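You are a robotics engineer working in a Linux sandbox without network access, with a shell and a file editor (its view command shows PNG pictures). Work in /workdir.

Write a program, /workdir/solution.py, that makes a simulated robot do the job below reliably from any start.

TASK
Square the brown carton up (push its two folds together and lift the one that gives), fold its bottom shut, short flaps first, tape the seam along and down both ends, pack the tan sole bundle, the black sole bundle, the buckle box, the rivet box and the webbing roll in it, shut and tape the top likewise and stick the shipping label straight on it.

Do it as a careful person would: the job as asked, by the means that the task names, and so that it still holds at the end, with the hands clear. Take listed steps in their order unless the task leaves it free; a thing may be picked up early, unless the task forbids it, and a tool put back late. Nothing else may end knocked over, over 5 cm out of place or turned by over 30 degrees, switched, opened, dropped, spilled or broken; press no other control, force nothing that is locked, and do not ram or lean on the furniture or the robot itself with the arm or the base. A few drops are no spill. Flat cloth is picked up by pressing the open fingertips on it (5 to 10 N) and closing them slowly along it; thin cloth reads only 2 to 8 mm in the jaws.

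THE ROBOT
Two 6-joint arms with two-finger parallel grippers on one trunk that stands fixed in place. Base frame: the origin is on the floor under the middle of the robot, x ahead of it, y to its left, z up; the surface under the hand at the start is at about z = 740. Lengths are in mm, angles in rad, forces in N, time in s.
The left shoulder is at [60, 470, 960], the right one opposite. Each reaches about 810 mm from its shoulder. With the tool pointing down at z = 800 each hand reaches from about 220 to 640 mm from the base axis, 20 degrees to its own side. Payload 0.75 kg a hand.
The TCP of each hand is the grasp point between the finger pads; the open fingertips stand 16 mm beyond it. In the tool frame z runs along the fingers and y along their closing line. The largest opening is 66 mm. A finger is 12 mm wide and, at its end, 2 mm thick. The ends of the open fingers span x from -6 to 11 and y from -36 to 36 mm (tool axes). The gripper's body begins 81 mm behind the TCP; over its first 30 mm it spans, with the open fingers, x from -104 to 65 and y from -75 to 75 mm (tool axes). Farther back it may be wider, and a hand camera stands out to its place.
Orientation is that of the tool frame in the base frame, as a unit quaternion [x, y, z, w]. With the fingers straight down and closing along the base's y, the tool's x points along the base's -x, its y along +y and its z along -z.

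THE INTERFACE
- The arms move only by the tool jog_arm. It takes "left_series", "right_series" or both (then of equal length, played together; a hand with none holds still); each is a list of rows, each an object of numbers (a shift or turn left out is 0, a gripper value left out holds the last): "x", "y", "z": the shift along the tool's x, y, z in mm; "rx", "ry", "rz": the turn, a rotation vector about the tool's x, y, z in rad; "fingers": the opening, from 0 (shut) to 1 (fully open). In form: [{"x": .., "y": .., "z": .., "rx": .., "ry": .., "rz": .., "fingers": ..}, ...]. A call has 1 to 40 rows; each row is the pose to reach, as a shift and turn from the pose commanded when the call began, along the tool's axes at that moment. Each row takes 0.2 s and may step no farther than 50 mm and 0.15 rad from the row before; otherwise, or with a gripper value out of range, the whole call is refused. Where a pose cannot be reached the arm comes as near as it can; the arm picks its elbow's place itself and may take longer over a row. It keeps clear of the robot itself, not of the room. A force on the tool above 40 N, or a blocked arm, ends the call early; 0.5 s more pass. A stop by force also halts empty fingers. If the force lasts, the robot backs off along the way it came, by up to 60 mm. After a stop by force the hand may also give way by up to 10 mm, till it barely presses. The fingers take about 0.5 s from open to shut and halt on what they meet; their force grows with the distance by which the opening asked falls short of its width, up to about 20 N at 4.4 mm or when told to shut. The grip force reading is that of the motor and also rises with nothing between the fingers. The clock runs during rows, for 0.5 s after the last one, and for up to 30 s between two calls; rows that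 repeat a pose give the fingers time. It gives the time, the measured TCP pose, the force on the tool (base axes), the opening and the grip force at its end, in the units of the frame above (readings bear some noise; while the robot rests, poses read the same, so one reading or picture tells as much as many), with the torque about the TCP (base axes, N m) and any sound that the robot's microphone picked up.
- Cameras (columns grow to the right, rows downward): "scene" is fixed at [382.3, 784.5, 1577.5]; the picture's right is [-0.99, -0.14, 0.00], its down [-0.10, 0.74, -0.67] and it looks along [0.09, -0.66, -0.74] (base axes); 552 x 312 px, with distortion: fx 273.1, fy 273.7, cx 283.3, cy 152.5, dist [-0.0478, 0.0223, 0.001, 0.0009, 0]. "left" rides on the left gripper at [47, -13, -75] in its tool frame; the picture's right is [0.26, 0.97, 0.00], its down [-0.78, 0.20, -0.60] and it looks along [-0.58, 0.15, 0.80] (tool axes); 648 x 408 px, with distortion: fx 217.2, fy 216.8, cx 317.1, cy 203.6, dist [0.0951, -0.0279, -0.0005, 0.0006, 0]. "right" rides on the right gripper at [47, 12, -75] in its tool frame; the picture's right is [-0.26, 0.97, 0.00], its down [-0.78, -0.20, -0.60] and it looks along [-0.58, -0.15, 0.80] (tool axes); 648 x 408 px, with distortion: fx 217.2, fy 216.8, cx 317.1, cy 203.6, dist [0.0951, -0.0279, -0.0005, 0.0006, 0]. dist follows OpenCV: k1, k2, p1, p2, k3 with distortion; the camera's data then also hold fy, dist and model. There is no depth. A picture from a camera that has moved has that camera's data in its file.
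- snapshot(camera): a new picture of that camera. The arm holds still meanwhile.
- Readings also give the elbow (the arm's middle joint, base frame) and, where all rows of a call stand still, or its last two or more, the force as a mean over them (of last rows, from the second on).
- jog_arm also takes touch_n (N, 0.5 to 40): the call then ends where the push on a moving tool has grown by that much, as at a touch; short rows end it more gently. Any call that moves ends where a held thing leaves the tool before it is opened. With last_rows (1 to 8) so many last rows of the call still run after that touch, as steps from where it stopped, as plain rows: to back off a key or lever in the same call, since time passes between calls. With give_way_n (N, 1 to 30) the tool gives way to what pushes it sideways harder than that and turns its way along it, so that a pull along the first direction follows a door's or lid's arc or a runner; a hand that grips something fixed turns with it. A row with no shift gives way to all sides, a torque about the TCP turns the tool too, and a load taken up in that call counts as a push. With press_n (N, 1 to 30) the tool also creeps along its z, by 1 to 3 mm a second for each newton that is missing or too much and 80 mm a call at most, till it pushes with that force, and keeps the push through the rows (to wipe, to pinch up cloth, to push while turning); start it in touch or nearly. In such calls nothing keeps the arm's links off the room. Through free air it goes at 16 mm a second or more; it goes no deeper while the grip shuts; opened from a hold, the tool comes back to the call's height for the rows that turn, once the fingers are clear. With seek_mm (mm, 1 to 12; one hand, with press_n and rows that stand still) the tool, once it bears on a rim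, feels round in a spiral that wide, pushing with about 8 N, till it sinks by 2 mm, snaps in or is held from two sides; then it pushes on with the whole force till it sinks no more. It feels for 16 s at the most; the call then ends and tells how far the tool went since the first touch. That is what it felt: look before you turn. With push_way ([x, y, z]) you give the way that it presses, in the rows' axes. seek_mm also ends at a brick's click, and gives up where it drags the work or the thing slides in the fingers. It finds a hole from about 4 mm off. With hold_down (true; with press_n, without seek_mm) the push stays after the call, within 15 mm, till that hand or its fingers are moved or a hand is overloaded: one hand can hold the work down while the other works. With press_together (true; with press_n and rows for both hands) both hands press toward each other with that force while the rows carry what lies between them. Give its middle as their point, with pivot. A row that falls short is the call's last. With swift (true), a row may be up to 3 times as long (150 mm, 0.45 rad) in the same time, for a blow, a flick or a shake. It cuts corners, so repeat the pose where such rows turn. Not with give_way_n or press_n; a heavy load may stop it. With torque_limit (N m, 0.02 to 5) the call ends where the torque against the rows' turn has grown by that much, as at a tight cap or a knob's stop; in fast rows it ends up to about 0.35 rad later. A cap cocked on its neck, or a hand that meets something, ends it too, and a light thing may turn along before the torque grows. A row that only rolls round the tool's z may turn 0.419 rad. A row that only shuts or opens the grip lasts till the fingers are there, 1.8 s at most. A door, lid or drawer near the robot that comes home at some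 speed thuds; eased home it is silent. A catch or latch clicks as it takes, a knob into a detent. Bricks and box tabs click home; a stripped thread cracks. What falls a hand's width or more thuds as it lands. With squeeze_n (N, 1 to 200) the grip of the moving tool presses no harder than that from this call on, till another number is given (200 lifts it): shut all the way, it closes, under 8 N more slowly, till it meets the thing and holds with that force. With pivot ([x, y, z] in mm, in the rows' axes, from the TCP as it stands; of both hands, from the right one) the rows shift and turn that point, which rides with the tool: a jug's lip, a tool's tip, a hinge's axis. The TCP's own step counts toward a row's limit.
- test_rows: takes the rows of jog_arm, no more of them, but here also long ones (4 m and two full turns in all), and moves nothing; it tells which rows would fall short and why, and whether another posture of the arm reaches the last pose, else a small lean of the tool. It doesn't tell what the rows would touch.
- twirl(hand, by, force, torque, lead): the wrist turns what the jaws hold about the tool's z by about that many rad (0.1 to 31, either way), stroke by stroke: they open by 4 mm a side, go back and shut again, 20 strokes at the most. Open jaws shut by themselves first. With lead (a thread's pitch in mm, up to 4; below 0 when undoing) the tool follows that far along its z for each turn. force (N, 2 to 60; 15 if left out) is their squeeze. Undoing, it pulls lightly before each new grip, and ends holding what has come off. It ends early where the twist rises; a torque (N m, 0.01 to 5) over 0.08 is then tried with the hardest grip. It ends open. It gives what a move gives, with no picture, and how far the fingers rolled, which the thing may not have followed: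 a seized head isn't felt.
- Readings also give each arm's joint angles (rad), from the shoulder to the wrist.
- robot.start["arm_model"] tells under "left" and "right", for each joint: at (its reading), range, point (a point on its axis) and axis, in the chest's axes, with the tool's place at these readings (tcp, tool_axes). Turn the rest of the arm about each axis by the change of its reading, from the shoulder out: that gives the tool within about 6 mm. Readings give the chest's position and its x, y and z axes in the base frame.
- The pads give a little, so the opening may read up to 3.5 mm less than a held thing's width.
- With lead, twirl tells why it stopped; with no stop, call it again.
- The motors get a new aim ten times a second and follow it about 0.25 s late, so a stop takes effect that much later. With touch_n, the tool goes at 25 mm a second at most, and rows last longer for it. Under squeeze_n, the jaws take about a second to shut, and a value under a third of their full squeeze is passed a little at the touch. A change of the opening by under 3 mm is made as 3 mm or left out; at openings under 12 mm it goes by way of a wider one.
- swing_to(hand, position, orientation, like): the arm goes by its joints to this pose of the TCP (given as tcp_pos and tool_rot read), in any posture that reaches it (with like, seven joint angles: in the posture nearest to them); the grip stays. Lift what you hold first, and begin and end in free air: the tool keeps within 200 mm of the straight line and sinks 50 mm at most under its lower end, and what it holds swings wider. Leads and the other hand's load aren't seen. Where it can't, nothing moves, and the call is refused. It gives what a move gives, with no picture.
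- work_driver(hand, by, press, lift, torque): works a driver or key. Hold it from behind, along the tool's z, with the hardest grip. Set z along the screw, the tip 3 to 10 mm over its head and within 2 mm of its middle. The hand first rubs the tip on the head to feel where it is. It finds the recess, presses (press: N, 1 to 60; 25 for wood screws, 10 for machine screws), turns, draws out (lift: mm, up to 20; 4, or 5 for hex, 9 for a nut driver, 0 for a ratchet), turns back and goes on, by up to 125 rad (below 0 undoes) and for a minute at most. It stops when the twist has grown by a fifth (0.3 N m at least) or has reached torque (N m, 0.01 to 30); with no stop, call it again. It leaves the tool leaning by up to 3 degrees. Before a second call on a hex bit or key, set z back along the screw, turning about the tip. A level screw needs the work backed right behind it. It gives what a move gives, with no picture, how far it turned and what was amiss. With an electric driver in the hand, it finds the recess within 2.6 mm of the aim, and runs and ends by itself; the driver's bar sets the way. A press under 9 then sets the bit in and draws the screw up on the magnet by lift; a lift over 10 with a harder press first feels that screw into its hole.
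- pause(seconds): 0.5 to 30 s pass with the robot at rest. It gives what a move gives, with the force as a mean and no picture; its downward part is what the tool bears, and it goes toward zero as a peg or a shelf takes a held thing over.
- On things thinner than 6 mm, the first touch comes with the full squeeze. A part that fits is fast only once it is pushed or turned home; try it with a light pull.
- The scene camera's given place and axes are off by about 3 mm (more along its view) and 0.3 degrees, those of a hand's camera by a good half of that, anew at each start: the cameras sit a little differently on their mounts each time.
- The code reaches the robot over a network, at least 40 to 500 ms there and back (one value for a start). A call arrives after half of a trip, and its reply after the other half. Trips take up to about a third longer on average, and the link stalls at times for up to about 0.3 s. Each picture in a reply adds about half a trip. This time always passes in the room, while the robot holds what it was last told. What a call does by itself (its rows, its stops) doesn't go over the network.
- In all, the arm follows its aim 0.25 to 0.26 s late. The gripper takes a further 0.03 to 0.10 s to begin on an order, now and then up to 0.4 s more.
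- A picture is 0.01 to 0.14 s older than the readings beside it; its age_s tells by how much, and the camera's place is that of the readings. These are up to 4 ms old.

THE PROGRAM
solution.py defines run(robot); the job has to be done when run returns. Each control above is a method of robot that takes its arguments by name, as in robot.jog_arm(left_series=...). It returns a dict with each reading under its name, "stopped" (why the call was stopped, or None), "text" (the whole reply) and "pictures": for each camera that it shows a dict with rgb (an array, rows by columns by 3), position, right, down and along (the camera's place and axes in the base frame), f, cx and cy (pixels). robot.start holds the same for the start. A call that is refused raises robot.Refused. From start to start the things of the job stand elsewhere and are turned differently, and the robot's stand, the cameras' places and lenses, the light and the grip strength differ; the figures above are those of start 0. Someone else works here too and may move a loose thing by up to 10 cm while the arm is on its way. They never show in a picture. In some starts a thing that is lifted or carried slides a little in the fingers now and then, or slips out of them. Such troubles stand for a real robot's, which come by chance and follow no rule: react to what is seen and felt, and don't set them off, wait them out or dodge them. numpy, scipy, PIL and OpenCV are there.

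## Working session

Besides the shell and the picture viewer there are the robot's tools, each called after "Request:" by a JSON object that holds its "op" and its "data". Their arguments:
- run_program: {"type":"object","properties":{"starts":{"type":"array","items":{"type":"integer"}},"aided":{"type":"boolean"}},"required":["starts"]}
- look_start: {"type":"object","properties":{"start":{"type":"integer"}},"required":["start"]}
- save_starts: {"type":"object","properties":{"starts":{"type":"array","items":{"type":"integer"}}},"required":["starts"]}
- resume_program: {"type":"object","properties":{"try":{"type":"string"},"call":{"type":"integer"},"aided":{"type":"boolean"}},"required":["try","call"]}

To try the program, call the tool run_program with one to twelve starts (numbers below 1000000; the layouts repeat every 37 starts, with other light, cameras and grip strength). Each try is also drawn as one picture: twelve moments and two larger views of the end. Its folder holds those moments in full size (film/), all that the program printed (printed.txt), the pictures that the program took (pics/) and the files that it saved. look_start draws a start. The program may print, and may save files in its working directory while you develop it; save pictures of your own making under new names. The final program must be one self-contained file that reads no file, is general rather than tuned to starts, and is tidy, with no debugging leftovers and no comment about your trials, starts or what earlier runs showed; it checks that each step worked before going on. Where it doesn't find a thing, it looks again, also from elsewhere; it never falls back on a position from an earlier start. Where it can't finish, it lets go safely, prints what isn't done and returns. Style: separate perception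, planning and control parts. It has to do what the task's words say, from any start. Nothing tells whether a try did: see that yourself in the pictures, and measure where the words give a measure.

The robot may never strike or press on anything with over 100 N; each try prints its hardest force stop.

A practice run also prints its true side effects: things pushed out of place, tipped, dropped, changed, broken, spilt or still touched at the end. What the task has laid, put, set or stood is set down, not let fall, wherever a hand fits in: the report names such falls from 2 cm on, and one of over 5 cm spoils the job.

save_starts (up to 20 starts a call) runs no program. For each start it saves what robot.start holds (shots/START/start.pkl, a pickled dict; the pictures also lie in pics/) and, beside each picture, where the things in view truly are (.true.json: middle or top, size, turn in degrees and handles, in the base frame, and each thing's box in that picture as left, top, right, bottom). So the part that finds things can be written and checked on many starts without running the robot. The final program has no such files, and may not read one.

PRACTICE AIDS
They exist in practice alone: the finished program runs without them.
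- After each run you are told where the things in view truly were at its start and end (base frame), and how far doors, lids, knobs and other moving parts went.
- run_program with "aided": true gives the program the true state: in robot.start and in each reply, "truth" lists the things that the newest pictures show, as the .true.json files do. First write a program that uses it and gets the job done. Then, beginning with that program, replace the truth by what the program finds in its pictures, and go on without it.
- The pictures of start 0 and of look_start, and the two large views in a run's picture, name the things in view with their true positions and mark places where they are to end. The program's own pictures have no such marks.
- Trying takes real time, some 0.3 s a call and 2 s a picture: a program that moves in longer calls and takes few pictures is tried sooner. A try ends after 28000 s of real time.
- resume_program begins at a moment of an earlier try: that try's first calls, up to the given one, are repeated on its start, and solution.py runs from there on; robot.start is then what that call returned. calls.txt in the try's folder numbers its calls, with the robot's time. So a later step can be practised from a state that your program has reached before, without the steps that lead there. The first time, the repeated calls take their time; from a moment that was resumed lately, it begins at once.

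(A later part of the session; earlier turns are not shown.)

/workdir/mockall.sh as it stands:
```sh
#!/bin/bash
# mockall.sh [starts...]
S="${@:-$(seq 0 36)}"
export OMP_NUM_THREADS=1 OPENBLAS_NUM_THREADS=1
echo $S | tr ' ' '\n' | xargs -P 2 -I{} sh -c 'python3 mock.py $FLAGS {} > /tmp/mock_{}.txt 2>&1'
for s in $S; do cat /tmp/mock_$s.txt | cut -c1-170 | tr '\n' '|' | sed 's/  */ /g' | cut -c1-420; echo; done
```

```bash
cd /workdir && cat src/job.py | head -480
```

```text
# ======================================================================
# Looking
# ======================================================================

SURVEY = [(380, 400, 1060, 0, 0, 0), (400, 110, 950, 20, -90, -30), (500, 110, 890, 20, -30, -30), (400, 110, 890, 0, -120, 90),
          (350, 230, 890, 40, 0, 0), (500, 350, 950, 40, -30, 120), (350, 350, 890, 40, -150, 30)]
FROM_ABOVE = [(330, 80, 180), (260, 70, 90), (330, 72, 0), (400, 75, 270)]
FROM_THE_SIDES = [{'left': (380, 35, 85), 'right': (380, 30, 110)}, dict.fromkeys(SIDE, (450, 60, 130))]


def look_from(rig, side, target, distance, elevation, azimuth):
    arm = rig.arms[side]
    obstacles = rig.bench.obstacles() + rig.arms[OTHER[side]].boxes()
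    rig.travel(side, lookout(side, target, distance, elevation, azimuth, obstacles, arm.load), None if arm.holds else 66)


def survey(rig):
    """Calibrate the arms and cameras on what lies on the table, and note where it lies."""
    views = []
    for left, right in zip(range(7), (0, 4, 5, 6, 1, 2, 3)):
        rig.move(leaning('left', *SURVEY[left]), leaning('right', *SURVEY[right]), free=True, fingers=66)
        views += [rig.look(camera) for camera in ('left', 'right', 'scene')[:2 if left % 3 else 3]]
    rig.eyes.find_rolls(views)
    rig.calibrate(views, search_table(views), (24, 18, 12, 8, 5, 3))
    found = rig.calibrate(views, search_table(views), (12, 8, 5, 3))
    rig.bench = Bench(found)
    for side, board in rig.bench.boards.items():
        steep = []
        for way, ahead in zip(FROM_ABOVE, (0, 70)):
            look_from(rig, side, board[:3, 3] + (ahead, 0, 50), *way)
            steep.append(rig.look(side))
        found.update(search_things(steep, BELONGS[side], rig.bench, board[:3, 3]))
        views += steep
    found['flat'] = right_way_round(views, found['flat'])
    rig.bench = Bench(rig.calibrate(views, found, (8, 5, 3, 3)))
    for name in BELONGS['left'] + BELONGS['right']:
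        if name not in rig.bench.places:
            look_for(rig, name)


def look_for(rig, name):
    """Search for a thing from above its board, and then from above the table between the boards."""
    bench = rig.bench
    side = 'left' if name in BELONGS['left'] else 'right'
    board, between_boards = bench.boards[side][:3, 3], vec(bench.carton.x, bench.carton.y + 170 * SIDE[side], TABLE_Z)
    for middle, way in [(middle, way) for way in FROM_ABOVE for middle in (board, between_boards)]:
        with suppress(Trouble):
            look_from(rig, side, middle + vec(0, 0, 50), *way)
            found = search_things([rig.look(side)], [name], bench, middle)
            if found:
                return bench.places.update(found)
    raise Trouble(f'the {name} is not to be seen')


def home_in(rig, side, name, choose_grip, opening):
    """Bring a hand down to just above a thing, watching that thing on the way; returns the chosen cant and grip."""
    bench = rig.bench
    for _ in range(4):
        if name not in bench.places:
            look_for(rig, name)
        aimed, taking = bench.places[name], choose_grip()
        expect(taking is not None, f'the hand has no room to take the {name}')
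        grip = taking[0] @ taking[1]
        rig.travel(side, shift(z=105) @ aimed @ grip, opening)
        for height in (105, 45):
            rig.go(side, shift(z=height) @ bench.places[name] @ grip, speed=100, free=True)
            seen = refine([rig.look(side)], name, bench.places.pop(name))
            if seen is None:
                break
            bench.places[name] = bench.grounded(name, seen)
            if np.linalg.norm((seen - aimed)[:3, 3]) > 15:
                break
        else:
            return taking
    raise Trouble(f'the {name} does not stay where it was seen')


def carton_views(rig, *sides):
    """Pictures from some hands and the fixed camera, with what the hands hold blanked."""
    held = [place(arm.pose, box) for arm in rig.arms.values() for box in arm.load]
    return [rig.look(camera).without(held) for camera in (*sides, 'scene')]


def inspect(rig):
    """Look at the carton from three sides, unless that was the last thing done; notes and returns how it stands."""
    bench = rig.bench
    if bench.seen_at == rig.reply['t']:
        return bench.carton
    for ways in FROM_THE_SIDES:
        for side, way in ways.items():
            look_from(rig, side, bench.carton.middle, *way)
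        views = carton_views(rig, *SIDE)
        for expected in dict.fromkeys((bench.carton, bench.last_seen)):
            carton, agreement = find_carton([view.without(bench.things(*bench.packed)) for view in views], expected)
            if agreement > 0.58:
                bench.carton = bench.last_seen = carton
                bench.views, bench.seen_at = views, rig.reply['t']
                return carton
    raise Trouble('the carton is not to be made out')


def confirm(rig, *sides):
    """Make sure from close by that the carton is still where it was seen."""
    for view in carton_views(rig, *sides):
        expect(card_share(view.without(rig.bench.things()), rig.bench.carton) > 0.6, 'the carton has moved')


# ======================================================================
# Handling
# ======================================================================

NO_PUSH = dict.fromkeys(SIDE, (0, 0, 0))


def make_way(rig, side, T):
    """Take a hand away if it is near where the other one is to go."""
    if gap(np.concatenate([hand_points(T, 66), hand_points(T @ shift(z=-55), 66)]), rig.arms[side].boxes()) < 30:
        rig.travel(side, home(side))


def approach(rig, poses, width):
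    """Bring both hands, one after the other, to poses in free air beside the carton."""
    make_way(rig, 'right', poses['left'])
    for side in SIDE:
        rig.travel(side, poses[side], width)
    rig.settle(*SIDE)
    confirm(rig, *SIDE)


def pinch(rig, side, T, opening=30.0):
    """Go to a flap and shut the fingers on it."""
    rig.travel(side, T @ shift(z=-52), opening)
    rig.settle(side)
    confirm(rig, side)
    rig.go(side, T, speed=80, free=True)
    rig.grip(**{side: 0})
    expect(1.2 < rig.arms[side].width < 6, f'the {side} hand has missed the flap')


def release(rig, *sides, opening=18.0, back=50.0):
    """Open the fingers and draw them back."""
    rig.set_down = {}
    rig.grip(**dict.fromkeys(sides, opening))
    rig.move(**{side: rig.arms[side].goal @ shift(z=-back) for side in sides}, speed=100, push=NO_PUSH)


def shift_flat(rig, goal, force=6.0):
    """Take the flat carton between the hands by two opposite edges and slide it to another place."""
    bench = rig.bench
    way, lifted = sliding_way(bench, goal)
    holds = ((-90, 25), (90, -25)) if lifted else [(turn, along) for turn in (0, -90, 90, 180) for along in (0, -35, 35, -75, -110)]
    shares = [{side: [(side, *hold, lean) for lean in (0, 20, -20, 35, -35)] for side in SIDE} for hold in holds]
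    hands = choose_both(shares, lambda option: [edge_hook(option[0], stage, *option[1:]) for stage in way],
                        [bench.obstacles('carton')] * len(way), dict.fromkeys(SIDE, 66), 10, 'shift the carton')

    def both(stages, off=0.0, up=0.0):
        return {side: [shift(z=up) @ edge_hook(side, stage, *hands[side][1:], off) for stage in stages] for side in SIDE}

    def pushes(stage):
        return {side: place(rz(stage.yaw + hands[side][1]), (0, -SIDE[side] * force, 0)) for side in SIDE}

    def at(stage, off, up):
        return {side: poses[0] for side, poses in both([stage], off, up).items()}

    approach(rig, at(way[0], 10, 40), 66)
    rig.move(**at(way[0], 10, 16), speed=80, free=True)
    rig.rehearse(at(way[0], 12, 3), at(way[0], 5, 0))
    rig.move(**at(way[0], -1, 0), speed=15)
    rig.move(**at(way[0], -1, 0), push=pushes(way[0]))
    for stage in way:
        bench.carton, rig.set_down = stage, at(stage, -1, 0)
        rig.move(**at(stage, -1, 48 * lifted), speed=60, push=pushes(stage))
        expect(np.linalg.norm(rig.arms['left'].lag + rig.arms['right'].lag) < 24, 'the flat carton has caught on something')
    rig.set_down = {}
    rig.move(**at(goal, -1, 0), speed=30)
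    rig.move(**at(goal, 7, 0), speed=40, push=NO_PUSH)
    rig.move(**at(goal, 8, 40))


def open_tube(rig):
    """Push the two folds together, lift the right one, and bend the tube far past square so that it stays open."""
    tube, left, right = rig.bench.carton, rig.arms['left'], rig.arms['right']
    slide, shear = np.clip((tube.y + 170) / 138, 0.5, 1), max(tube.shear, 2)
    C = tube.frame @ shift(y=slide * WIDTH * (1 - cos(shear)))

    def hooks(back_off, up=0.0):
        return {side: shift(z=up) @ T for side, T in zip(SIDE, opening_stage(C, shear, heights, slide, back_off))}

    def span():
        return np.linalg.norm(place(left.pose, (0, 33, TIP)) - place(right.pose, (0, -33, TIP)))

    def follow(angles, forces, speed, rows=2):
        for angle, force in zip(angles, forces):
            if angle >= shear:
                L, R, way = opening_stage(C, angle, heights, slide)
                rig.move(L, R, speed=speed, rows=rows, push={'left': -force * way * (1, 1, 0), 'right': force * way})

    wide = np.clip(hook_room(rig.bench, tube), 7, 13)
    for heights in ((2, 8.5), (1.5, 10), (1, 7), (3, 8.5)):
        approach(rig, hooks(wide, 40), 66)
        rig.move(**hooks(wide, 16), speed=80, free=True)
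        rig.rehearse(hooks(wide, 3), hooks(5))
        rig.move(**hooks(-1.5), speed=12)
        follow((shear,), (8,), 10, rows=5)
        before = span()
        if abs(before - np.hypot(LENGTH + WIDTH * cos(shear), WIDTH * sin(shear))) < 8:
            follow((4, 6, 10, 13, 16, 23, 30), (12, 16, 18, 18, 17, 16, 15), 40)
            if shear > 15 or before - 25 < span() < before - 3:
                break
            follow((16, 10, shear), (12, 10, 4), 40)
        rig.move(**{side: [hooks(5)[side], hooks(wide, 40)[side]] for side in SIDE}, speed=40, push=NO_PUSH)
    else:
        raise Trouble('neither fold gives')
    follow((45, 60, 72, 82), (15, 14, 12, 10), 60)
    C = C @ shift(y=9 - slide * WIDTH * (1 - cos(82)))
    lean = choose('right', range(0, 31, 6), lambda lean: [notch(C, angle, lean) for angle in (96, 115, 134)], [], 66,
                  what='bend the tube')

    def lean_on(angle, down, across, **other_hand):
        pushes = {'right': place(rz(tube.yaw), (0, across, -down)), **dict.fromkeys(other_hand, (0, 0, 0))}
        rig.move(right=notch(C, angle, lean), **other_hand, speed=50, rows=3, push=pushes)

    lean_on(88, 20, 7)
    lean_on(96, 20, 6, left=shift(*place(rz(tube.yaw), (0, 12, 4))) @ left.goal @ shift(z=-25))
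    rig.bench.carton = Tube(*C[:2, 3], tube.yaw, 96)
    rig.travel('left', home('left'))
    rig.bench.carton = rig.bench.carton.changed(shear=56)
    for stage in ((106, 16, 4), (118, 12, 3), (134, 11, 2)):
        lean_on(*stage)
    rig.wait(5)
    for stage in ((115, 8, 1), (95, 6, 1), (75, 4, 1), (60, 2, 0), (48, 0, 0)):
        lean_on(*stage)
    rig.go('right', [shift(y=-10, z=up) @ right.goal for up in (15, 90)], free=True)


def stand_carton(rig, spot):
    """Take the empty carton by a long flap and stand it where another one stands; a lying tube opens further as it hangs."""
    bench, carton = rig.bench, rig.bench.carton
    lying = isinstance(carton, Tube)
    hanging = carton.changed(shear=max(carton.shear, 80)) if lying else carton
    goal = spot.changed(carton.flaps, shear=hanging.shear)

    def way(option):
        name, grip, swerve = option
        about = shift(*place(inv(hanging.crease(name)), hanging.middle))
        start, end = (stage.crease(name) @ about for stage in (carton, goal))
        high = shift(z=930 - start[2, 3] if lying else 15) @ start, shift(z=45 if lying else 15) @ end
        stages = [turned(between(*high, share, 0), swerve * sin(180 * share)) for share in np.linspace(0, 1, 16 if lying else 4)]
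        return [on_flap(carton, name, ry(-9 * lying) @ grip)] + [T @ inv(about) @ ry(carton.flaps[name]) @ grip
                                                                 for T in stages + [shift(z=8) @ end, shift(z=-2) @ end]]

    def checked(option):
        poses = way(option)
        return [poses[0] @ shift(z=-52), *poses, poses[-1] @ shift(z=-50)]

    def grips(side):
        return [(name, grip, SIDE[side] * (tilt - 15) * lying) for tilt in (25, 35, 15, 45, 55) for name in (('back',) if lying else LONG)
                for along in ((45, 15, -15, -45) if lying else (0,)) for grip in flap_grips(carton, name, side, along * SIDE[side], 44, (tilt,))]

    obstacles = [bench.obstacles()] * 2 + [bench.obstacles('carton')] * 19
    side, option = choose_hand({side: grips(side) for side in ('right', 'left')}, checked, obstacles, 54, 'take the carton')
    poses = way(option)
    rig.travel(OTHER[side], home(OTHER[side]))
    pinch(rig, side, poses[0], 54 if lying else 40)
    rig.set_down = {side: poses[1::-1]}
    rig.go(side, poses[1:-2], speed=120, free=True)
    rig.set_down, bench.carton = {side: poses[-2:]}, goal
    expect(rig.arms[side].width > 1.2, 'the carton has slipped from the fingers')
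    rig.go(side, poses[-2], speed=50)
    rig.go(side, poses[-1], speed=25)
    release(rig, side, opening=30)


def bend(rig, angles, rest, force, alongs=(0,), width=0.0):
    """Push the long flaps, one with each hand, to some angles in turn; they are expected to come to rest at `rest`."""
    carton = rig.bench.carton
    strokes = list(zip([carton.flaps] + [dict.fromkeys(LONG, angle) for angle in angles], angles))

    def stroke(start, end, shares):
        way = np.sign(end - start['front'])
        return [(carton.changed({name: start[name] + k * (end - start[name]) for name in LONG}), way) for k in shares]

    def pose(stage, option, off=0.0):
        (bent, way), (name, along, pointing) = stage, option
        along += place(inv(carton.crease(name)), carton.middle)[1]
        return pressing(bent, name, bent.flaps[name], pointing, way, along, off=off, width=width)

    def both(stages, off=0.0):
        return {side: [pose(stage, hands[side], off)[0] for stage in stages] for side in SIDE}

    checked = [stage for start, end in strokes for stage in stroke(start, end, (0, 0.5, 1))]
    shares = [{side: [(name, along, T) for T in (astride() if width else pointings((15, 30, 45)))] for side, name in zip(SIDE, order)}
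              for along in alongs for order in (LONG, LONG[::-1])]
    hands = choose_both(shares, lambda option: [pose(stage, option, 14)[0] for stage in checked],
                        [rig.bench.obstacles('carton') + bent.solids() for bent, _ in checked],
                        dict.fromkeys(SIDE, width), what='bend the flaps')
    approach(rig, {side: pose(checked[0], hands[side], 14)[0] for side in SIDE}, width)
    for start, end in strokes:
        stages = stroke(start, end, np.linspace(0, 1, 5))
        rig.move(**both(stages[:1]), speed=40, push=NO_PUSH)
        rig.move(**both(stages[1:]), speed=60, push={side: force * pose(stages[-1], hands[side])[1] for side in SIDE})
        rig.wait(2.5)
    rig.bench.carton = carton.changed(dict.fromkeys(LONG, rest))
    back = [(bent, stages[0][1]) for bent, _ in stroke(dict.fromkeys(LONG, end), rest, (0.5, 1))]
    rig.move(**both(back, 10), speed=90, push=NO_PUSH)


def fold_short_flap(rig, name):
    """Bend a short flap well in while the other hand steadies the carton by its front flap."""
    bench, carton, holder = rig.bench, rig.bench.carton, OTHER[name]
    grip = choose(holder, [on_flap(carton, 'front', G) for G in flap_grips(carton, 'front', holder, 60, 50, (35, 50))],
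                  lambda T: [T @ shift(z=-55), T], bench.obstacles(), 30, what='hold the front flap')
    near = towards_end(carton, name, 'front')
    arc = [(carton.flaps[name], 55)] + [(angle, np.interp(angle, (25, 90), (55, 32)))
                                        for angle in (15, 30, 50, 70, 90, 110, 128) if angle > min(carton.flaps[name], 80)]

    def pose(option, angle, along, off=0.0):
        tilt, roll = option
        pointing = rx(roll) @ ry(SIDE[name] * tilt) @ tool((0, 0, 0), (0, 0, -1), (0, -1, 0))
        return pressing(carton, name, angle, pointing, 1, near * along, 52, off)

    pointing = choose(name, [(tilt, roll) for tilt in (15, 30, 45) for roll in (18, 12)],
                      lambda option: [pose(option, *stage)[0] for stage in arc],
                      bench.obstacles(name) + hand_boxes(grip, 0), 0, what='fold its short flap')
    make_way(rig, name, grip)
    pinch(rig, holder, grip)
    rig.travel(name, pose(pointing, *arc[0], 20)[0], 0)
    rig.settle(name)
    rig.go(name, [pose(pointing, *stage)[0] for stage in arc[:-3]], speed=60)
    rig.go(name, [pose(pointing, *stage)[0] for stage in arc[-3:]], speed=60, push={name: 10 * pose(pointing, *arc[-1])[1]})
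    rig.wait(2.5)
    rig.go(name, [pose(pointing, *stage)[0] for stage in ((105, 32), (80, 32), (50, 32))], speed=90, push=NO_PUSH)
    release(rig, holder)
    bench.carton = carton.changed({name: 73.0}, shear=88.0)


def fold_long_flaps(rig, goal):
    """Hold the short flaps down, fold the long ones over them, and take the carton by them to another place."""
    bench, carton = rig.bench, rig.bench.carton
    way = [carried(carton, goal, share) for share in (1 / 3, 2 / 3, 1)]
    first, grips, angles, wedging = plan_long_flaps(bench, way)
    second = OTHER[first]

    def rolled(side, angle=None, stage=carton, lift=0.0):
        return shift(z=lift) @ on_flap(stage, LONG_FLAP[side], grips[side][0], angle)

    def roll(side, start, end, stage=carton):
        rig.go(side, [rolled(side, angle, stage) for angle in np.linspace(start, end, int(abs(end - start) / 15) + 2)[1:]], speed=60)

    make_way(rig, second, rolled(first))
    pinch(rig, first, rolled(first))
    if wedging:
        rig.travel(second, wedge(carton, *wedging, 60), 56)
        rig.go(second, wedge(carton, *wedging, 32), free=True)
        rig.settle(second)
        rig.go(second, wedge(carton, *wedging, -18), speed=40)
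        roll(first, carton.flaps[LONG_FLAP[first]], 45)
        rig.go(second, wedge(carton, *wedging, 70), speed=100, fingers=40)
    roll(first, 45, angles[first])
    bench.carton = carton.changed({LONG_FLAP[first]: angles[first], 'left': 85, 'right': 85})
    pinch(rig, second, rolled(second))
    roll(second, carton.flaps[LONG_FLAP[second]], angles[second])
    rig.set_down = {side: rolled(side, angles[side]) for side in SIDE}
    rig.move(**{side: rolled(side, angles[side], lift=10) for side in SIDE}, speed=40,
             push=dict.fromkeys(SIDE, (0, 0, 0.5 if carton.legs else 3.0)))
    rig.move(**{side: [rolled(side, angles[side], stage, 10) for stage in way] for side in SIDE}, speed=100)
    rig.set_down, bench.carton = {}, goal.changed({'front': 37, 'back': 37, 'left': 85, 'right': 85})
    rig.move(**{side: rolled(side, angles[side], goal) for side in SIDE}, speed=40, push=NO_PUSH)
    halfway = max(40, angles[second])
    roll(second, angles[second], halfway, goal)
    for side, angle in ((first, angles[first]), (second, halfway)):
        _, furthest, letting_go = grips[side]
        roll(side, angle, furthest, goal)
        rig.wait(2)
        roll(side, furthest, letting_go, goal)
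        release(rig, side, opening=22, back=40)


def flip(rig, goals, force=8.0):
    """Take the carton between the hands by two opposite corners, roll it half a turn and stand it on its taped bottom."""
    bench, carton = rig.bench, rig.bench.carton
    plans = []
    for goal in goals:
        plans.append((goal, *plan_flip(bench, carton, goal)))
        if plans[-1][-1] > 0.35:
            break
    goal, stages, hands, comfort = max(plans, key=lambda plan: plan[-1])
    expect(comfort > 0, 'the hands have no room to turn the carton over')
    start, end = stages[0][0], stages[-1][0]

    def both(stages, off=0.0):
        return {side: [flipping(carton, stage, hands[side], off) for stage in stages] for side in SIDE}

    def pushes(stage):
        return {side: -SIDE[side] * force * stage[0][:3, 0] + vec(0, 0, 0.6) for side in SIDE}

    approach(rig, {side: poses[0] for side, poses in both(stages[:1], 30).items()}, 66)
    rig.move(**both(stages[:1]), speed=40)
    rig.move(**both(stages[:1]), push=pushes(stages[0]))
    expect(abs((rig.arms['left'].lag - rig.arms['right'].lag) @ start[:3, 0]) < 18, 'the hands have missed the corners')
    for k in (2, 4, 6, 8):
        rig.set_down = both(stages[k - 1::-1] if k < 6 else stages[k - 1:])
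        bench.carton = carton if k < 6 else goal
        rig.move(**both(stages[k - 1:k + 1]), speed=100, push=pushes(stages[k]))
    rig.set_down = both(stages[-1:])
    rig.move(**both([(shift(z=12) @ end, 180)]), speed=80)
    rig.set_down = {}
    rig.move(**both([(shift(z=-2) @ end, 180)]), speed=25)
    rig.move(**both(stages[-1:], 30), speed=60, push=NO_PUSH)


def pick_up(rig, side, name, choose_grip, opening, squeeze):
    bench, arm = rig.bench, rig.arms[side]
    cant, grip = home_in(rig, side, name, choose_grip, opening)
    T, way_up = bench.places[name] @ cant @ grip, lifting_way(bench, name, bench.places[name] @ cant, grip)
    rig.go(side, shift(z=30) @ T, speed=60, free=True)
    rig.settle(side)
    rig.go(side, T, speed=60, free=True)
    expect(np.linalg.norm(arm.lag) < 9 and arm.force[2] < 14, f'the fingers have landed on the {name}')
    rig.grip(squeeze, **{side: 0})
    expect(17 < arm.width < (27 if name == 'gun' else 62), f'the fingers have missed the {name}')
    arm.carry(name, inv(grip), way_up)
    bench.taken[name] = bench.places.pop(name)
    rig.go(side, way_up, speed=60)


def check_gun(rig):
    """See with the right camera how the gun sits in the left hand."""
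    arm = rig.arms['left']
    expect(arm.width > 15, 'the gun has slipped from the fingers')
    for way in ((300, 15, 118), (330, 20, 95)):
        look_from(rig, 'right', place(arm.pose @ arm.held, (-130, 45, 0)), *way)
        seen = gun_in_hand([rig.look('right')], arm.pose @ arm.held)
        if seen is not None:
            if np.linalg.norm((seen - arm.pose @ arm.held)[:3, 3]) > 4:
                arm.held = inv(arm.pose) @ seen
            return
    expect(rig.again, 'the gun has twisted in the fingers')


def put_back(rig, side):
    """Lay the gun, or one of the goods, down where it was taken from."""
    arm = rig.arms[side]
    T, *way_up = arm.way_up
    rig.travel(side, way_up[-1])
    rig.settle(side)
    rig.go(side, [*way_up[:0:-1], shift(z=8) @ T], speed=60)
    rig.go(side, shift(z=-3) @ T, speed=20)
    rig.bench.places[arm.holds] = rig.bench.taken[arm.holds]
    arm.carry()
    rig.go(side, T, rows=2)
    rig.grip(**{side: min(66, arm.width + 24)})
    rig.go(side, shift(z=50) @ T, speed=80)


def put_in(rig):
    """Lower what the right hand holds into the carton until it bears on something, and let it go."""
    bench, arm, name = rig.bench, rig.arms['right'], rig.arms['right'].holds
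    above, *way, put = packing_way(bench, name, inv(arm.held))
    rig.travel('right', above)
    rig.settle('right')
    confirm(rig, 'right')
    rig.go('right', way[0], speed=100, free=True)
    for T in (between(*way, 0.5), way[1], put):
        rig.go('right', T, speed=40)
        if arm.lag[2] > 8:
            break
    expect(arm.width > 15, f'the {name} has slipped from the fingers')
    arm.carry()
    rig.grip(right=min(66, arm.width + 14))
    rig.go('right', [T @ shift(z=-25), above], free=True)


def is_packed(rig, name):
    """Look into the carton for one of the goods, and note it if it is there."""
    bench = rig.bench
    for way in (None, *FROM_ABOVE[:2]):
        if way:
```

```bash
cd /workdir && sed -n 480,846p src/job.py
```

```text
        if way:
            look_from(rig, 'right', bench.carton.rim[:3, 3], *way)
        if lies_in(rig.look('right'), bench.carton, name):
            bench.packed[name] = inv(bench.carton.rim) @ slot(bench.carton, name)
            return True
    return False


def hold_down(rig, T, force=17.0):
    """Lean on the carton's top with the right fingertips, so that it does not slide."""
    rig.set_down = {'right': [shift(z=8) @ T, shift(z=60) @ T]}
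    rig.go('right', shift(z=12) @ T, speed=40)
    rig.go('right', T, speed=30)
    rig.go('right', T, push={'right': (0, 0, -force)})


def lift_off(rig, *way):
    """Take the right hand off the carton and on by a shift in the rim's frame."""
    T, rig.set_down = rig.arms['right'].goal, {}
    rig.go('right', shift(z=8) @ T, speed=40, push=NO_PUSH)
    rig.go('right', shift(*rig.bench.carton.rim[:3, :3] @ way) @ T)


def steady(rig, T):
    """Bring the shut right hand in from the side and hold the carton down with it."""
    rig.travel('right', shift(*rig.bench.carton.rim[:3, :3] @ (0, -30, 50)) @ T, 0)
    hold_down(rig, T)


class Taping:
    """Runs the gun up the right end, along the seam and down the left end while the right hand holds the carton.

    The tape rips audibly as it comes off the roll and snaps as it is cut."""

    WALL, TOP = LENGTH / 2 + CARD + ROLLER, ROLLER + 2.5

    def __init__(self, rig):
        self.rig, self.bench, self.rim = rig, rig.bench, rig.bench.carton.rim

    def at(self, along, height, lean):
        return self.rim @ gun_at(along, height, lean) @ inv(self.rig.arms['left'].held)

    def lag(self):
        """How far the roller is from where it was sent, in the rim's frame."""
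        arm = self.rig.arms['left']
        return ((arm.pose - arm.goal) @ arm.held)[:3, 3] @ self.rim[:3, :3]

    def roll(self, stations, speed, forward=0.0, up=0.0):
        """Take the roller through (along, height, lean) with a push; returns what was heard."""
        self.rig.go('left', [self.at(*station) for station in stations], speed=speed,
                    push={'left': self.rim[:3, :3] @ (forward, 0, up)})
        return self.rig.reply['text']

    def press_on_end(self, along, height, lean, forward, up=0.0):
        """Set the roller on an end wall and go on until tape comes off; returns how far along that was."""
        self.roll([(along, height, lean)], 20)
        for along in along + np.sign(forward) * vec(0, 4, 8):
            if 'rip' in self.roll([(along, height, lean)], 20, forward, up):
                break
        return along

    def shut_flaps(self):
        ahead = choose('right', [self.rim @ shift(along, 0, 5) @ rz(42) @ tool((0, 0, 0), (sin(tilt), 0, -cos(tilt)), (1, 0, 0))
                                 for tilt in (42, 52) for along in (70, 50)],
                       lambda T: [shift(z=70) @ T, T], self.bench.obstacles('carton'), 66, what='hold the flaps down')
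        self.rig.travel('right', shift(z=70) @ ahead, 66)
        self.rig.settle('right')
        confirm(self.rig, 'right')
        hold_down(self.rig, ahead)
        self.bench.carton = self.bench.carton.changed(dict.fromkeys(WALLS, 90.0))

    def up(self):
        self.rig.travel('left', self.at(-150, -43, 0))
        self.rig.go('left', self.at(-138, -43, 0), speed=40, free=True)
        self.rig.settle('left')
        wall = self.press_on_end(-self.WALL, -43, 0, 9)
        self.roll([(wall, -20, 0)], 30, 9, 2)
        self.roll([(wall, 2, 0)], 30, 6, 2)
        self.roll([(-121, 12, 2), (-112, 18, 4)], 25, 2)
        for along in (-96, -84):
            self.roll([(along, 19, 5)], 30)
            self.roll([(along, self.TOP, 5)], 25, 0, -9)
            self.roll([(-70, self.TOP, 5)], 30, 0, -10)
            if self.lag()[0] > -18:
                return
            self.roll([(-108, 24, 5)], 40)
        raise Trouble('the roller does not get over the edge')

    def along(self):
        passing = [box for along in (-75, -20, 40) for box in boxes_of('gun', self.rim @ gun_at(along, 14, 8))]
        beside = choose('right', steadying(self.bench.carton), lambda T: [T], self.bench.obstacles() + passing, 0, 20, 'hold the carton')
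        lift_off(self.rig, 10, -120, 25)
        steady(self.rig, beside)
        self.roll([(0, self.TOP, 10), (90, self.TOP, 35)], 50, 0, -9)
        self.roll([(108, self.TOP, 60)], 30, 0, -8)

    def down(self):
        self.roll([(120, 11, 74)], 25, 0, -5)
        for wall in self.WALL + vec(0, 10, 20):
            self.roll([(wall + 8, 6, 77), (wall + 8, -12, 77)], 30)
            if self.lag()[2] < 12:
                break
        wall = self.press_on_end(wall, -12, 77, -10, -2)
        self.roll([(wall, -36, 77)], 15, -10, -2)
        self.roll([(wall, -36, 50)], 40, -5)
        for lean in (42, 37, 32, 27):
            wall += np.clip(self.lag()[0] + 9, -10, 0)
            if 'snap' in self.roll([(wall + 0.4 * (44 - lean), -37, lean)], 25, -6):
                break
        self.roll([(self.WALL + 32, -37, lean)], 40)

    def run(self):
        for stage in (self.shut_flaps, self.up, self.along, self.down):
            stage()
        lift_off(self.rig, 0, -30, 50)


def peel_label(rig):
    """Pinch the label's loose end and draw it off its feeder."""
    bench, arm = rig.bench, rig.arms['left']
    seen = None
    if 'label' in bench.places:
        look_from(rig, 'left', bench.places['label'][:3, 3], 190, 70, 180)
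        seen = refine([rig.look('left')], 'label', bench.places.pop('label'))
    if seen is None:
        look_for(rig, 'label')
    bench.feeder = E = bench.places.setdefault('label', seen)
    rig.travel('left', E @ LABEL_GRIP @ shift(z=-45), 24)
    rig.settle('left')
    rig.go('left', E @ LABEL_GRIP, speed=40, free=True)
    rig.settle('left')
    rig.grip(left=0)
    arm.carry('label', inv(LABEL_GRIP) @ shift(-44) @ ry(24) @ shift(44))
    del bench.places['label']
    rig.go('left', [E @ shift(back, 0, up) @ LABEL_GRIP for back, up in ((-15, 4), (-35, 12), (-55, 30), (-70, 55), (-70, 100))],
           speed=30)


def lay_label(rig):
    """Set the hanging label's free end on the carton's top, lay the rest down after it and slip the fingers out."""
    carton, arm = rig.bench.carton, rig.arms['left']
    rig.travel('left', label_at(carton, -25, 115, 20))
    rig.go('left', label_at(carton, -25, 100, 20), free=True)
    rig.settle('left')
    confirm(rig, 'right')
    rig.go('left', [label_at(carton, *station) for station in ((-25, 78, 20), (-37, 60, 20), (-48, 38, 20), (-54, 22, 22), (-56, 12, 24))],
           speed=30)
    arm.carry()
    rig.go('left', label_at(carton, -56, 17, 24), fingers=14, rows=4)
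    rig.go('left', label_at(carton, -76, 17, 24), speed=20)
    rig.go('left', label_at(carton, -100, 30, 24), speed=30)


def wipe_label(rig, label, force=5.0):
    """Stroke the label down with the shut fingertips, from its middle towards its ends, while the carton is held."""
    lanes = [[(0, across), (way * 52, across)] for across in (0, 15, -15, 30, -30) for way in (1, -1)]

    def pose(pointing, spot, off=0.0):
        return touching(pointing, place(label, (*spot, 0)), vec(0, 0, -1), off)

    beside = choose('right', steadying(rig.bench.carton), lambda T: [T], rig.bench.obstacles(), 0, 20, 'hold the carton')
    pointing = choose('left', pointings((0, 15, 30)), lambda pointing: [pose(pointing, lane[1], 12) for lane in lanes[-4:]],
                      rig.bench.obstacles() + hand_boxes(beside, 16), 0, what='wipe the label')
    make_way(rig, 'left', beside)
    steady(rig, beside)
    rig.travel('left', pose(pointing, (0, 0), 25), 0)
    rig.go('left', pose(pointing, (0, 0)), speed=30)
    rig.go('left', pose(pointing, (0, 0)), push={'left': (0, 0, -force)})
    rig.go('left', [pose(pointing, spot) for lane in lanes for spot in (*lane, lane[0])], speed=70)
    rig.go('left', pose(pointing, lanes[-1][0], 30), speed=60, push=NO_PUSH)
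    lift_off(rig, 0, -30, 50)


# ======================================================================
# The job.  Each step begins with a look, so that it can be taken up again after trouble.
# ======================================================================

def square_up(rig):
    bench = rig.bench
    tube = inspect(rig) if rig.again else bench.carton
    if isinstance(tube, Tube) and tube.shear < 40:
        for _ in range(4):
            goal = opening_place(bench, tube)
            if tube.shear > 8 or tube.near(goal, 18, 8) and hook_room(bench, tube) > min(5, hook_room(bench, goal) - 4):
                break
            shift_flat(rig, goal)
            tube = inspect(rig)
        open_tube(rig)
        expect(inspect(rig).shear > 35, 'the tube has fallen flat again')
    if isinstance(bench.carton, Tube):
        stand_carton(rig, folding_place(bench, Carton(0, 0, 0, 80)))
        expect(not isinstance(inspect(rig), Tube), 'the carton has not been stood up')


def put_in_place(rig, spot):
    """See to it that the empty carton stands at a place."""
    for _ in range(2):
        if not inspect(rig).near(spot, 12, 6):
            stand_carton(rig, spot)


def longs_folded(carton):
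    """Whether the long flaps lean in far enough to keep the short ones down."""
    least, most = sorted(carton.flaps[name] for name in LONG)
    return least > 10 and most > 28


def take_to_taping(rig):
    """See to it that the long flaps are folded and the carton stands where the gun can follow its seam."""
    for last in (False, False, True):
        carton = inspect(rig)
        goal = taping_place(rig.bench, carton)
        if longs_folded(carton) and carton.near(goal, 25, 8) and gun_reaches(carton):
            return
        expect(not last, 'the long flaps do not stay folded')
        fold_long_flaps(rig, goal)


def fold_shut(rig):
    bench = rig.bench
    if max(inspect(rig).flaps[name] for name in LONG) < 25 and not bench.packed:
        put_in_place(rig, folding_place(bench, bench.carton))
    for name in SHORT:
        flaps = inspect(rig).flaps
        if flaps[name] < 50:
            if rig.again or not all(-14 < flaps[long] < 3 for long in LONG):
                bend(rig, (20, -15), -4, 4, width=54)
                inspect(rig)
            rig.again = False
            fold_short_flap(rig, name)
            expect(inspect(rig).flaps[name] > 50, f'the {name} short flap has sprung back')
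    take_to_taping(rig)


def bare_spots(rig):
    """How many places along the seam and down its ends show no tape, and how many show some."""
    carton = inspect(rig)
    contrasts = tape_contrasts(rig.bench.views, carton)
    return np.sum(contrasts < 0.09), np.sum(contrasts > 0.2)


def is_shut(rig):
    return min(inspect(rig).flaps[name] for name in LONG) > 75 and bare_spots(rig)[1] > 1


def tape_seam(rig):
    bench = rig.bench
    for _ in range(2):
        if not is_shut(rig):
            bench.carton = bench.carton.changed({name: min(bench.carton.flaps[name], 52) for name in LONG})
            take_to_taping(rig)
            if min(inspect(rig).flaps[name] for name in LONG) < 47:
                bend(rig, (92,), 51, 7, (35, -35))
            expect(gun_reaches(inspect(rig)), 'the carton has turned out of reach of the gun')
        elif not bare_spots(rig)[0]:
            return
        if not rig.arms['left'].holds:
            pick_up(rig, 'left', 'gun', lambda: (np.eye(4), GUN_GRIP), 46, 200)
        check_gun(rig)
        Taping(rig).run()
        put_back(rig, 'left')
    expect(is_shut(rig), 'the tape does not hold the seam')
    if bare_spots(rig)[0]:
        print('Not done: the tape seems to leave a part of a seam bare')


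def turn_over(rig):
    carton = inspect(rig)
    if carton.legs:
        spot = packing_place(rig.bench)
        flip(rig, [spot] + [free_place(rig.bench, spot, (x, -45, yaw)) for yaw in (90, 102, 114) for x in (380, 420)])
        expect(not inspect(rig).legs, 'the carton has not been turned over')


def open_wide(rig):
    put_in_place(rig, packing_place(rig.bench))
    if max(inspect(rig).flaps[name] for name in LONG) > -32:
        bend(rig, (-80,), -41, 6, width=36)
        expect(max(inspect(rig).flaps[name] for name in LONG) < -28, 'the long flaps have sprung back')


def pack(rig):
    bench = rig.bench
    if rig.again:
        inspect(rig)
    rig.travel('left', home('left'))
    for name in GOODS:
        in_hand = rig.arms['right'].holds == name
        if name in bench.packed or not in_hand and name in bench.taken and name not in bench.places and is_packed(rig, name):
            continue
        if not in_hand:
            pick_up(rig, 'right', name, lambda: packing_grip(bench, name, bench.carton)[0], 66, 12)
        put_in(rig)
        expect(is_packed(rig, name), f'the {name} is not to be seen in the carton')


def label_on_top(rig):
    """The label's pose on the carton's top, or None."""
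    carton = inspect(rig)
    return refine(rig.bench.views, 'label', carton.rim @ shift(-5, LABEL_ACROSS - 2, CARD / 2), (16, 10, 6, 3))


def stick_label(rig):
    label = label_on_top(rig)
    if label is None:
        if not rig.arms['left'].holds:
            peel_label(rig)
        lay_label(rig)
        label = label_on_top(rig)
    expect(label is not None, 'the label is not on the carton')
    wipe_label(rig, label)
    label = label_on_top(rig)
    if label is None or abs(wrap(heading(label) - rig.bench.carton.yaw, 180)) > 6:
        print('Not done: the label does not seem to be straight')


def clear_hands(rig):
    for side in SIDE:
        rig.travel(side, home(side))


def recover(rig):
    """After trouble: set down what the hands hold, but for the label, and draw them back."""
    way_down, rig.set_down = rig.set_down, {}
    with suppress(Trouble):
        if len(way_down) < 2:
            rig.move(**{side: arm.goal for side, arm in rig.arms.items()}, push={side: (0, 0, 0) for side in SIDE if side not in way_down})
        if way_down:
            rig.move(**way_down, speed=60, push=NO_PUSH if len(way_down) == 1 else None)
    for side, arm in reversed(rig.arms.items()):
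        with suppress(Trouble):
            if arm.holds not in (None, 'label'):
                rig.wait(1.5)
                if arm.width > 12:
                    put_back(rig, side)
                    continue
                arm.carry()
            if not arm.holds:
                release(rig, side, opening=min(66, arm.width + 16))


STEPS = [('finding the things', survey), ('squaring the carton up', square_up), ('folding the bottom shut', fold_shut),
         ('taping the bottom', tape_seam), ('turning the carton over', turn_over), ('opening the top wide', open_wide),
         ('packing the goods', pack), ('shutting the top', fold_shut), ('taping the top', tape_seam),
         ('sticking the label on', stick_label)]


def carry_out(rig, step, tries=4):
    for attempt in range(tries):
        try:
            rig.again = attempt > 0
            step(rig)
            return True
        except Trouble as trouble:
            print(f'Trouble: {trouble}')
            recover(rig)
    return False


def run(robot):
    rig = Rig(robot)
    for done, (_, step) in enumerate(STEPS):
        if not carry_out(rig, step):
            print('Not done:', ', '.join(what for what, _ in STEPS[done:]))
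            break
    if rig.bench:
        carry_out(rig, clear_hands)
```

```bash
cd /workdir && cat src/control.py && (FLAGS=-n ./mockall.sh > /tmp/mockall.out 2>&1 &) 
```

```text
# ======================================================================
# Control: soft arms made to follow poses
# ======================================================================

FRICTION_BAND = vec(0.005, 0.010, 0.008, 0.003, 0.0023, 0.005)
SAG = np.array([[0, 0, 0, 0], [0.0165, 0.010, 0.0024, 0], [0, 0.0098, 0.0022, 0],
                [0, 0, 0.009, 0], [0, 0, 0.005, 0], [0, 0, 0, 0]])
COMPLIANCE = vec(0.0105, 0.0035, 0.003, 0.022, 0.0125, 0.012)
LOADS = {'gun': (4.0, (-130, 45, 0)), 'label': (0.0, (0, 0, 0))}
ROW_TIME, ROW_SHIFT, ROW_TURN, LONGEST_SHIFT, LONGEST_TURN = 0.2, 32.0, 0.10, 46.0, 0.14


def in_steps(ways, step, turn, least=1, about=TIP):
    """Equally long lists of poses, filled in alike so that no step is longer than given."""
    filled = {side: way[:1] for side, way in ways.items()}
    for k in range(len(next(iter(ways.values()))) - 1):
        gaps = np.array([as_six(inv(way[k]) @ way[k + 1]) for way in ways.values()])
        count = max(least, int(np.ceil(max(np.linalg.norm(gaps[:, :3], axis=1).max() / step,
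                                           np.linalg.norm(gaps[:, 3:], axis=1).max() / turn))))
        for side, way in ways.items():
            filled[side] += [between(way[k], way[k + 1], i / count, about) for i in range(1, count + 1)]
    return filled


def row(change, fingers):
    values = dict(zip(('x', 'y', 'z', 'rx', 'ry', 'rz'), as_six(change).tolist()))
    return values if fingers is None else {**values, 'fingers': float(np.clip(fingers / 66.0, 0, 1))}


class Arm:
    """One arm: turns wanted tool poses into commands that allow for sag and joint friction."""

    def __init__(self, side, reading):
        self.side = side
        self.offset = np.zeros(6)
        self.bias = np.zeros(6)
        self.way = np.zeros(6)
        self.push = np.zeros(3)
        self.goal = None
        self.carry()
        self.read(reading)
        self.rejoin()

    def read(self, reading):
        self.q = np.delete(reading[self.side + '_joint angles'], 2)
        self.force = np.array(reading[self.side + '_wrist_force'])
        self.width = reading[self.side + '_grip_width']

    def sag(self, q):
        """How far the joints yield to gravity, to the load and to the push that the hand is to give."""
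        axes, points, links = joint_axes(self.side, q)
        torque = (np.cross(axes, place(links[3], self.push_at) - points) @ self.push
                  + np.cross(axes, place(links[3], self.weight_at) - points)[:, 2] * self.weight) / 1000
        return (SAG * gravity_levers(self.side, q)).sum(1) - COMPLIANCE * torque

    @property
    def pose(self):
        """Where the tool is believed to be."""
        return forward(self.side, self.q + self.offset)

    @property
    def lag(self):
        """How far the fingertips are from where they were sent."""
        return tip_of(self.pose) - tip_of(self.goal)

    def boxes(self):
        """Boxes round the arm and what it holds."""
        return (hand_boxes(self.pose, self.width) + limb_solids(self.side, self.q)[:2]
                + [place(self.pose, box) for box in self.load])

    def carry(self, name=None, held=np.eye(4), way_up=()):
        """Tell what the hand has taken where it is now, that thing's pose in the tool's frame, and how it is lifted."""
        self.holds, self.held, self.way_up = name, held, [self.goal, *way_up]
        self.resting = way_up[-1] if name == 'gun' else home(self.side)
        self.weight, middle = LOADS.get(name, (1.5 * bool(name), (0, 0, 18)))
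        self.weight_at, self.push_at = place(held, middle), held[:3, 3] if name == 'gun' else vec(0, 0, TIP)

    @property
    def load(self):
        return boxes_of(self.holds, self.held) if self.holds else []

    def rejoin(self, command=None):
        """Take the present place as the goal, as after a stop."""
        self.goal, self.q_goal = self.pose, self.q.copy()
        self.command = forward(self.side, self.aim(self.q)) if command is None else command
        self.push = np.zeros(3)

    def aim(self, q):
        """The joint command that brings the readings to q."""
        return q - self.sag(q) + FRICTION_BAND * self.way + self.bias

    def postures(self, poses):
        """The joint readings to aim for along a list of poses."""
        q, found = self.q_goal + self.offset, []
        for T in poses:
            after = nearest_posture(self.side, T, q)
            if after is None or joint_margin(after) < 0.03 or np.abs(after - q).max() > 0.9:
                raise Trouble(f'the {self.side} arm cannot reach {np.round(T[:3, 3])}')
            q = after
            found.append(q - self.offset)
        return found

    def commands(self, poses, pushes):
        """The poses to command, beginning with the present command, for the hand to pass through these."""
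        found = [self.command]
        for T, q, self.push in zip(poses, self.postures(poses), pushes):
            self.way = np.clip(self.way + (q - self.q_goal) / 0.0015, -1, 1)
            self.goal, self.q_goal, self.command = T, q, forward(self.side, self.aim(q))
            found.append(self.command)
        return found

    def correct(self, offset, base):
        """From now on take the joints to stand this much beyond their readings, and the shoulder to be at `base`."""
        self.command = base @ inv(STANDS[self.side]) @ self.command
        self.offset, STANDS[self.side] = offset, base
        self.goal = forward(self.side, self.q_goal + offset)

    def learn(self, gain):
        """Fold the error left after a move through free air into later commands."""
        self.bias += gain * np.clip(self.q_goal - self.q, -0.05, 0.05) * (np.abs(self.way) == 1)
        self.q_goal = self.q.copy()


class Rig:
    """Both arms and the cameras."""

    def __init__(self, robot):
        self.robot = robot
        self.arms = {side: Arm(side, robot.start) for side in SIDE}
        self.eyes = Eyes(self.arms)
        self.reply = robot.start
        self.bench = None
        self.set_down, self.again = {}, False

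    def take(self, reply):
        self.reply = reply
        for arm in self.arms.values():
            arm.read(reply)

    def look(self, camera):
        return self.eyes.view(camera, self.robot.snapshot(camera=camera)['pictures'][camera])

    def calibrate(self, views, things, reaches):
        """Fit the errors of the arms and cameras to views of some things; returns the poses of those."""
        things = self.eyes.calibrate(views, things, reaches)
        for side, arm in self.arms.items():
            error = self.eyes.errors[side]
            arm.correct(np.radians(error[Eyes.JOINTS]), stand(side, error[Eyes.STAND]))
        return things

    def play(self, tracks, fingers=None, push=None, **options):
        """Run equally long lists of poses, one row each.

        `push` gives, for a hand, the force that it is to exert by the last row, or one for each row."""
        fingers = fingers if isinstance(fingers, dict) else dict.fromkeys(tracks, fingers)
        for side, track in tracks.items():
            self.arms[side].postures(track)
        ways = {}
        for side, track in tracks.items():
            arm = self.arms[side]
            wanted = np.array((push or {}).get(side, arm.push), float)
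            ways[side] = arm.commands(track, wanted if wanted.ndim == 2 else np.linspace(arm.push, wanted, len(track) + 1)[1:])
        ways = in_steps(ways, LONGEST_SHIFT, LONGEST_TURN, about=0)
        for first in range(0, len(next(iter(ways.values()))) - 1, 40):
            series = {side + '_series': [row(inv(way[first]) @ T, fingers.get(side)) for T in way[first + 1:first + 41]]
                      for side, way in ways.items()}
            try:
                self.take(self.robot.jog_arm(**series, **options))
            except self.robot.Refused as refusal:
                for side, way in ways.items():
                    self.arms[side].rejoin(way[first])
                raise Trouble(f'a move was refused: {refusal}')
            stopped = self.reply['stopped'] or ('short of its goal' if 'out of reach' in self.reply['text'] else None)
            if stopped:
                for side in tracks:
                    arm = self.arms[side]
                    arm.rejoin(forward(side, arm.q) if 'now the measured one' in self.reply['text'] else None)
                raise Trouble(f'a move was stopped: {stopped}')

    def move(self, left=None, right=None, speed=160.0, free=False, fingers=None, rows=1, push=None, **options):
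        """Go through waypoints with one hand or both in step; `free` says that nothing is touched at the end."""
        ways = {side: way if isinstance(way, list) else [way]
                for side, way in (('left', left), ('right', right)) if way is not None}
        count = max(len(way) for way in ways.values())
        ways = {side: [self.arms[side].goal] + way + way[-1:] * (count - len(way)) for side, way in ways.items()}
        step = min(ROW_SHIFT, speed * ROW_TIME)
        change = max([np.linalg.norm(force - self.arms[side].push) for side, force in (push or {}).items()], default=0)
        ways = in_steps(ways, step, min(ROW_TURN, step / 100), max(rows, int(change / count / 3) + 1))
        self.play({side: way[1:] for side, way in ways.items()}, fingers, push, **options)
        for side in ways if free else ():
            self.arms[side].learn(0.7)

    def go(self, side, way, **options):
        self.move(**{side: way}, **options)

    def travel(self, side, T, fingers=None):
        """Go round all that is known to a pose in free air."""
        arm, other = self.arms[side], self.arms[OTHER[side]]
        widths = arm.width, arm.width if fingers is None else fingers
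        shapes = [thinned(np.concatenate([hand_points(np.eye(4), width)] + [skin(box, 12.0) for box in arm.load]), 12.0)
                  for width in widths]
        out, rest = route(side, arm.q_goal + arm.offset, posture(side, T), shapes, self.bench.obstacles() + other.boxes(), arm.resting)
        if abs(widths[0] - widths[1]) > 4 and len(out) > 2:
            self.follow(side, out)
            self.follow(side, rest, fingers)
        else:
            self.follow(side, out + rest[1:], fingers)
        arm.learn(0.7)

    def follow(self, side, way, fingers=None):
        """Pass through postures at an even pace."""
        poses = [forward(side, q) for q in way]
        steps = np.array([as_six(inv(A) @ B) for A, B in zip(poses, poses[1:])])
        rows = np.r_[0, np.cumsum(np.maximum(np.linalg.norm(steps[:, :3], axis=1) / ROW_SHIFT,
                                             np.linalg.norm(steps[:, 3:], axis=1) / ROW_TURN))]
        times = np.linspace(0, rows[-1], int(rows[-1]) + 2)[1:]
        track = [forward(side, q) for q in np.column_stack([np.interp(times, rows, joint) for joint in np.transpose(way)])]
        self.play({side: track}, fingers, {side: np.zeros((len(track), 3))})

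    def settle(self, *sides):
        """Work off the remaining error of hands that hang free."""
        for _ in range(3):
            late = [side for side in sides if np.linalg.norm(self.arms[side].lag) > 1.5]
            if not late:
                break
            self.move(**{side: self.arms[side].goal for side in late}, free=True)

    def rehearse(self, starts, ends, tolerance=1.0, speed=25.0):
        """Repeat a short approach through free air, correcting it each time, until it ends at the right height."""
        for _ in range(5):
            self.move(**{side: [starts[side], ends[side]] for side in ends}, speed=speed)
            if all(abs(self.arms[side].lag[2]) < tolerance for side in ends):
                break
            for side in ends:
                self.arms[side].learn(0.9)

    def wait(self, seconds):
        self.take(self.robot.pause(seconds=seconds))

    def grip(self, squeeze=200.0, **widths):
        """Open or shut hands and wait until the fingers have come to rest."""
        for _ in range(4):
            before = {side: self.arms[side].width for side in widths}
            self.take(self.robot.jog_arm(**{side + '_series': [row(np.eye(4), width)] * 2 for side, width in widths.items()},
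                                         squeeze_n=squeeze))
            if all(min(abs(self.arms[side].width - value) for value in (before[side], widths[side] or -9)) < 1.5 for side in widths):
                break
```

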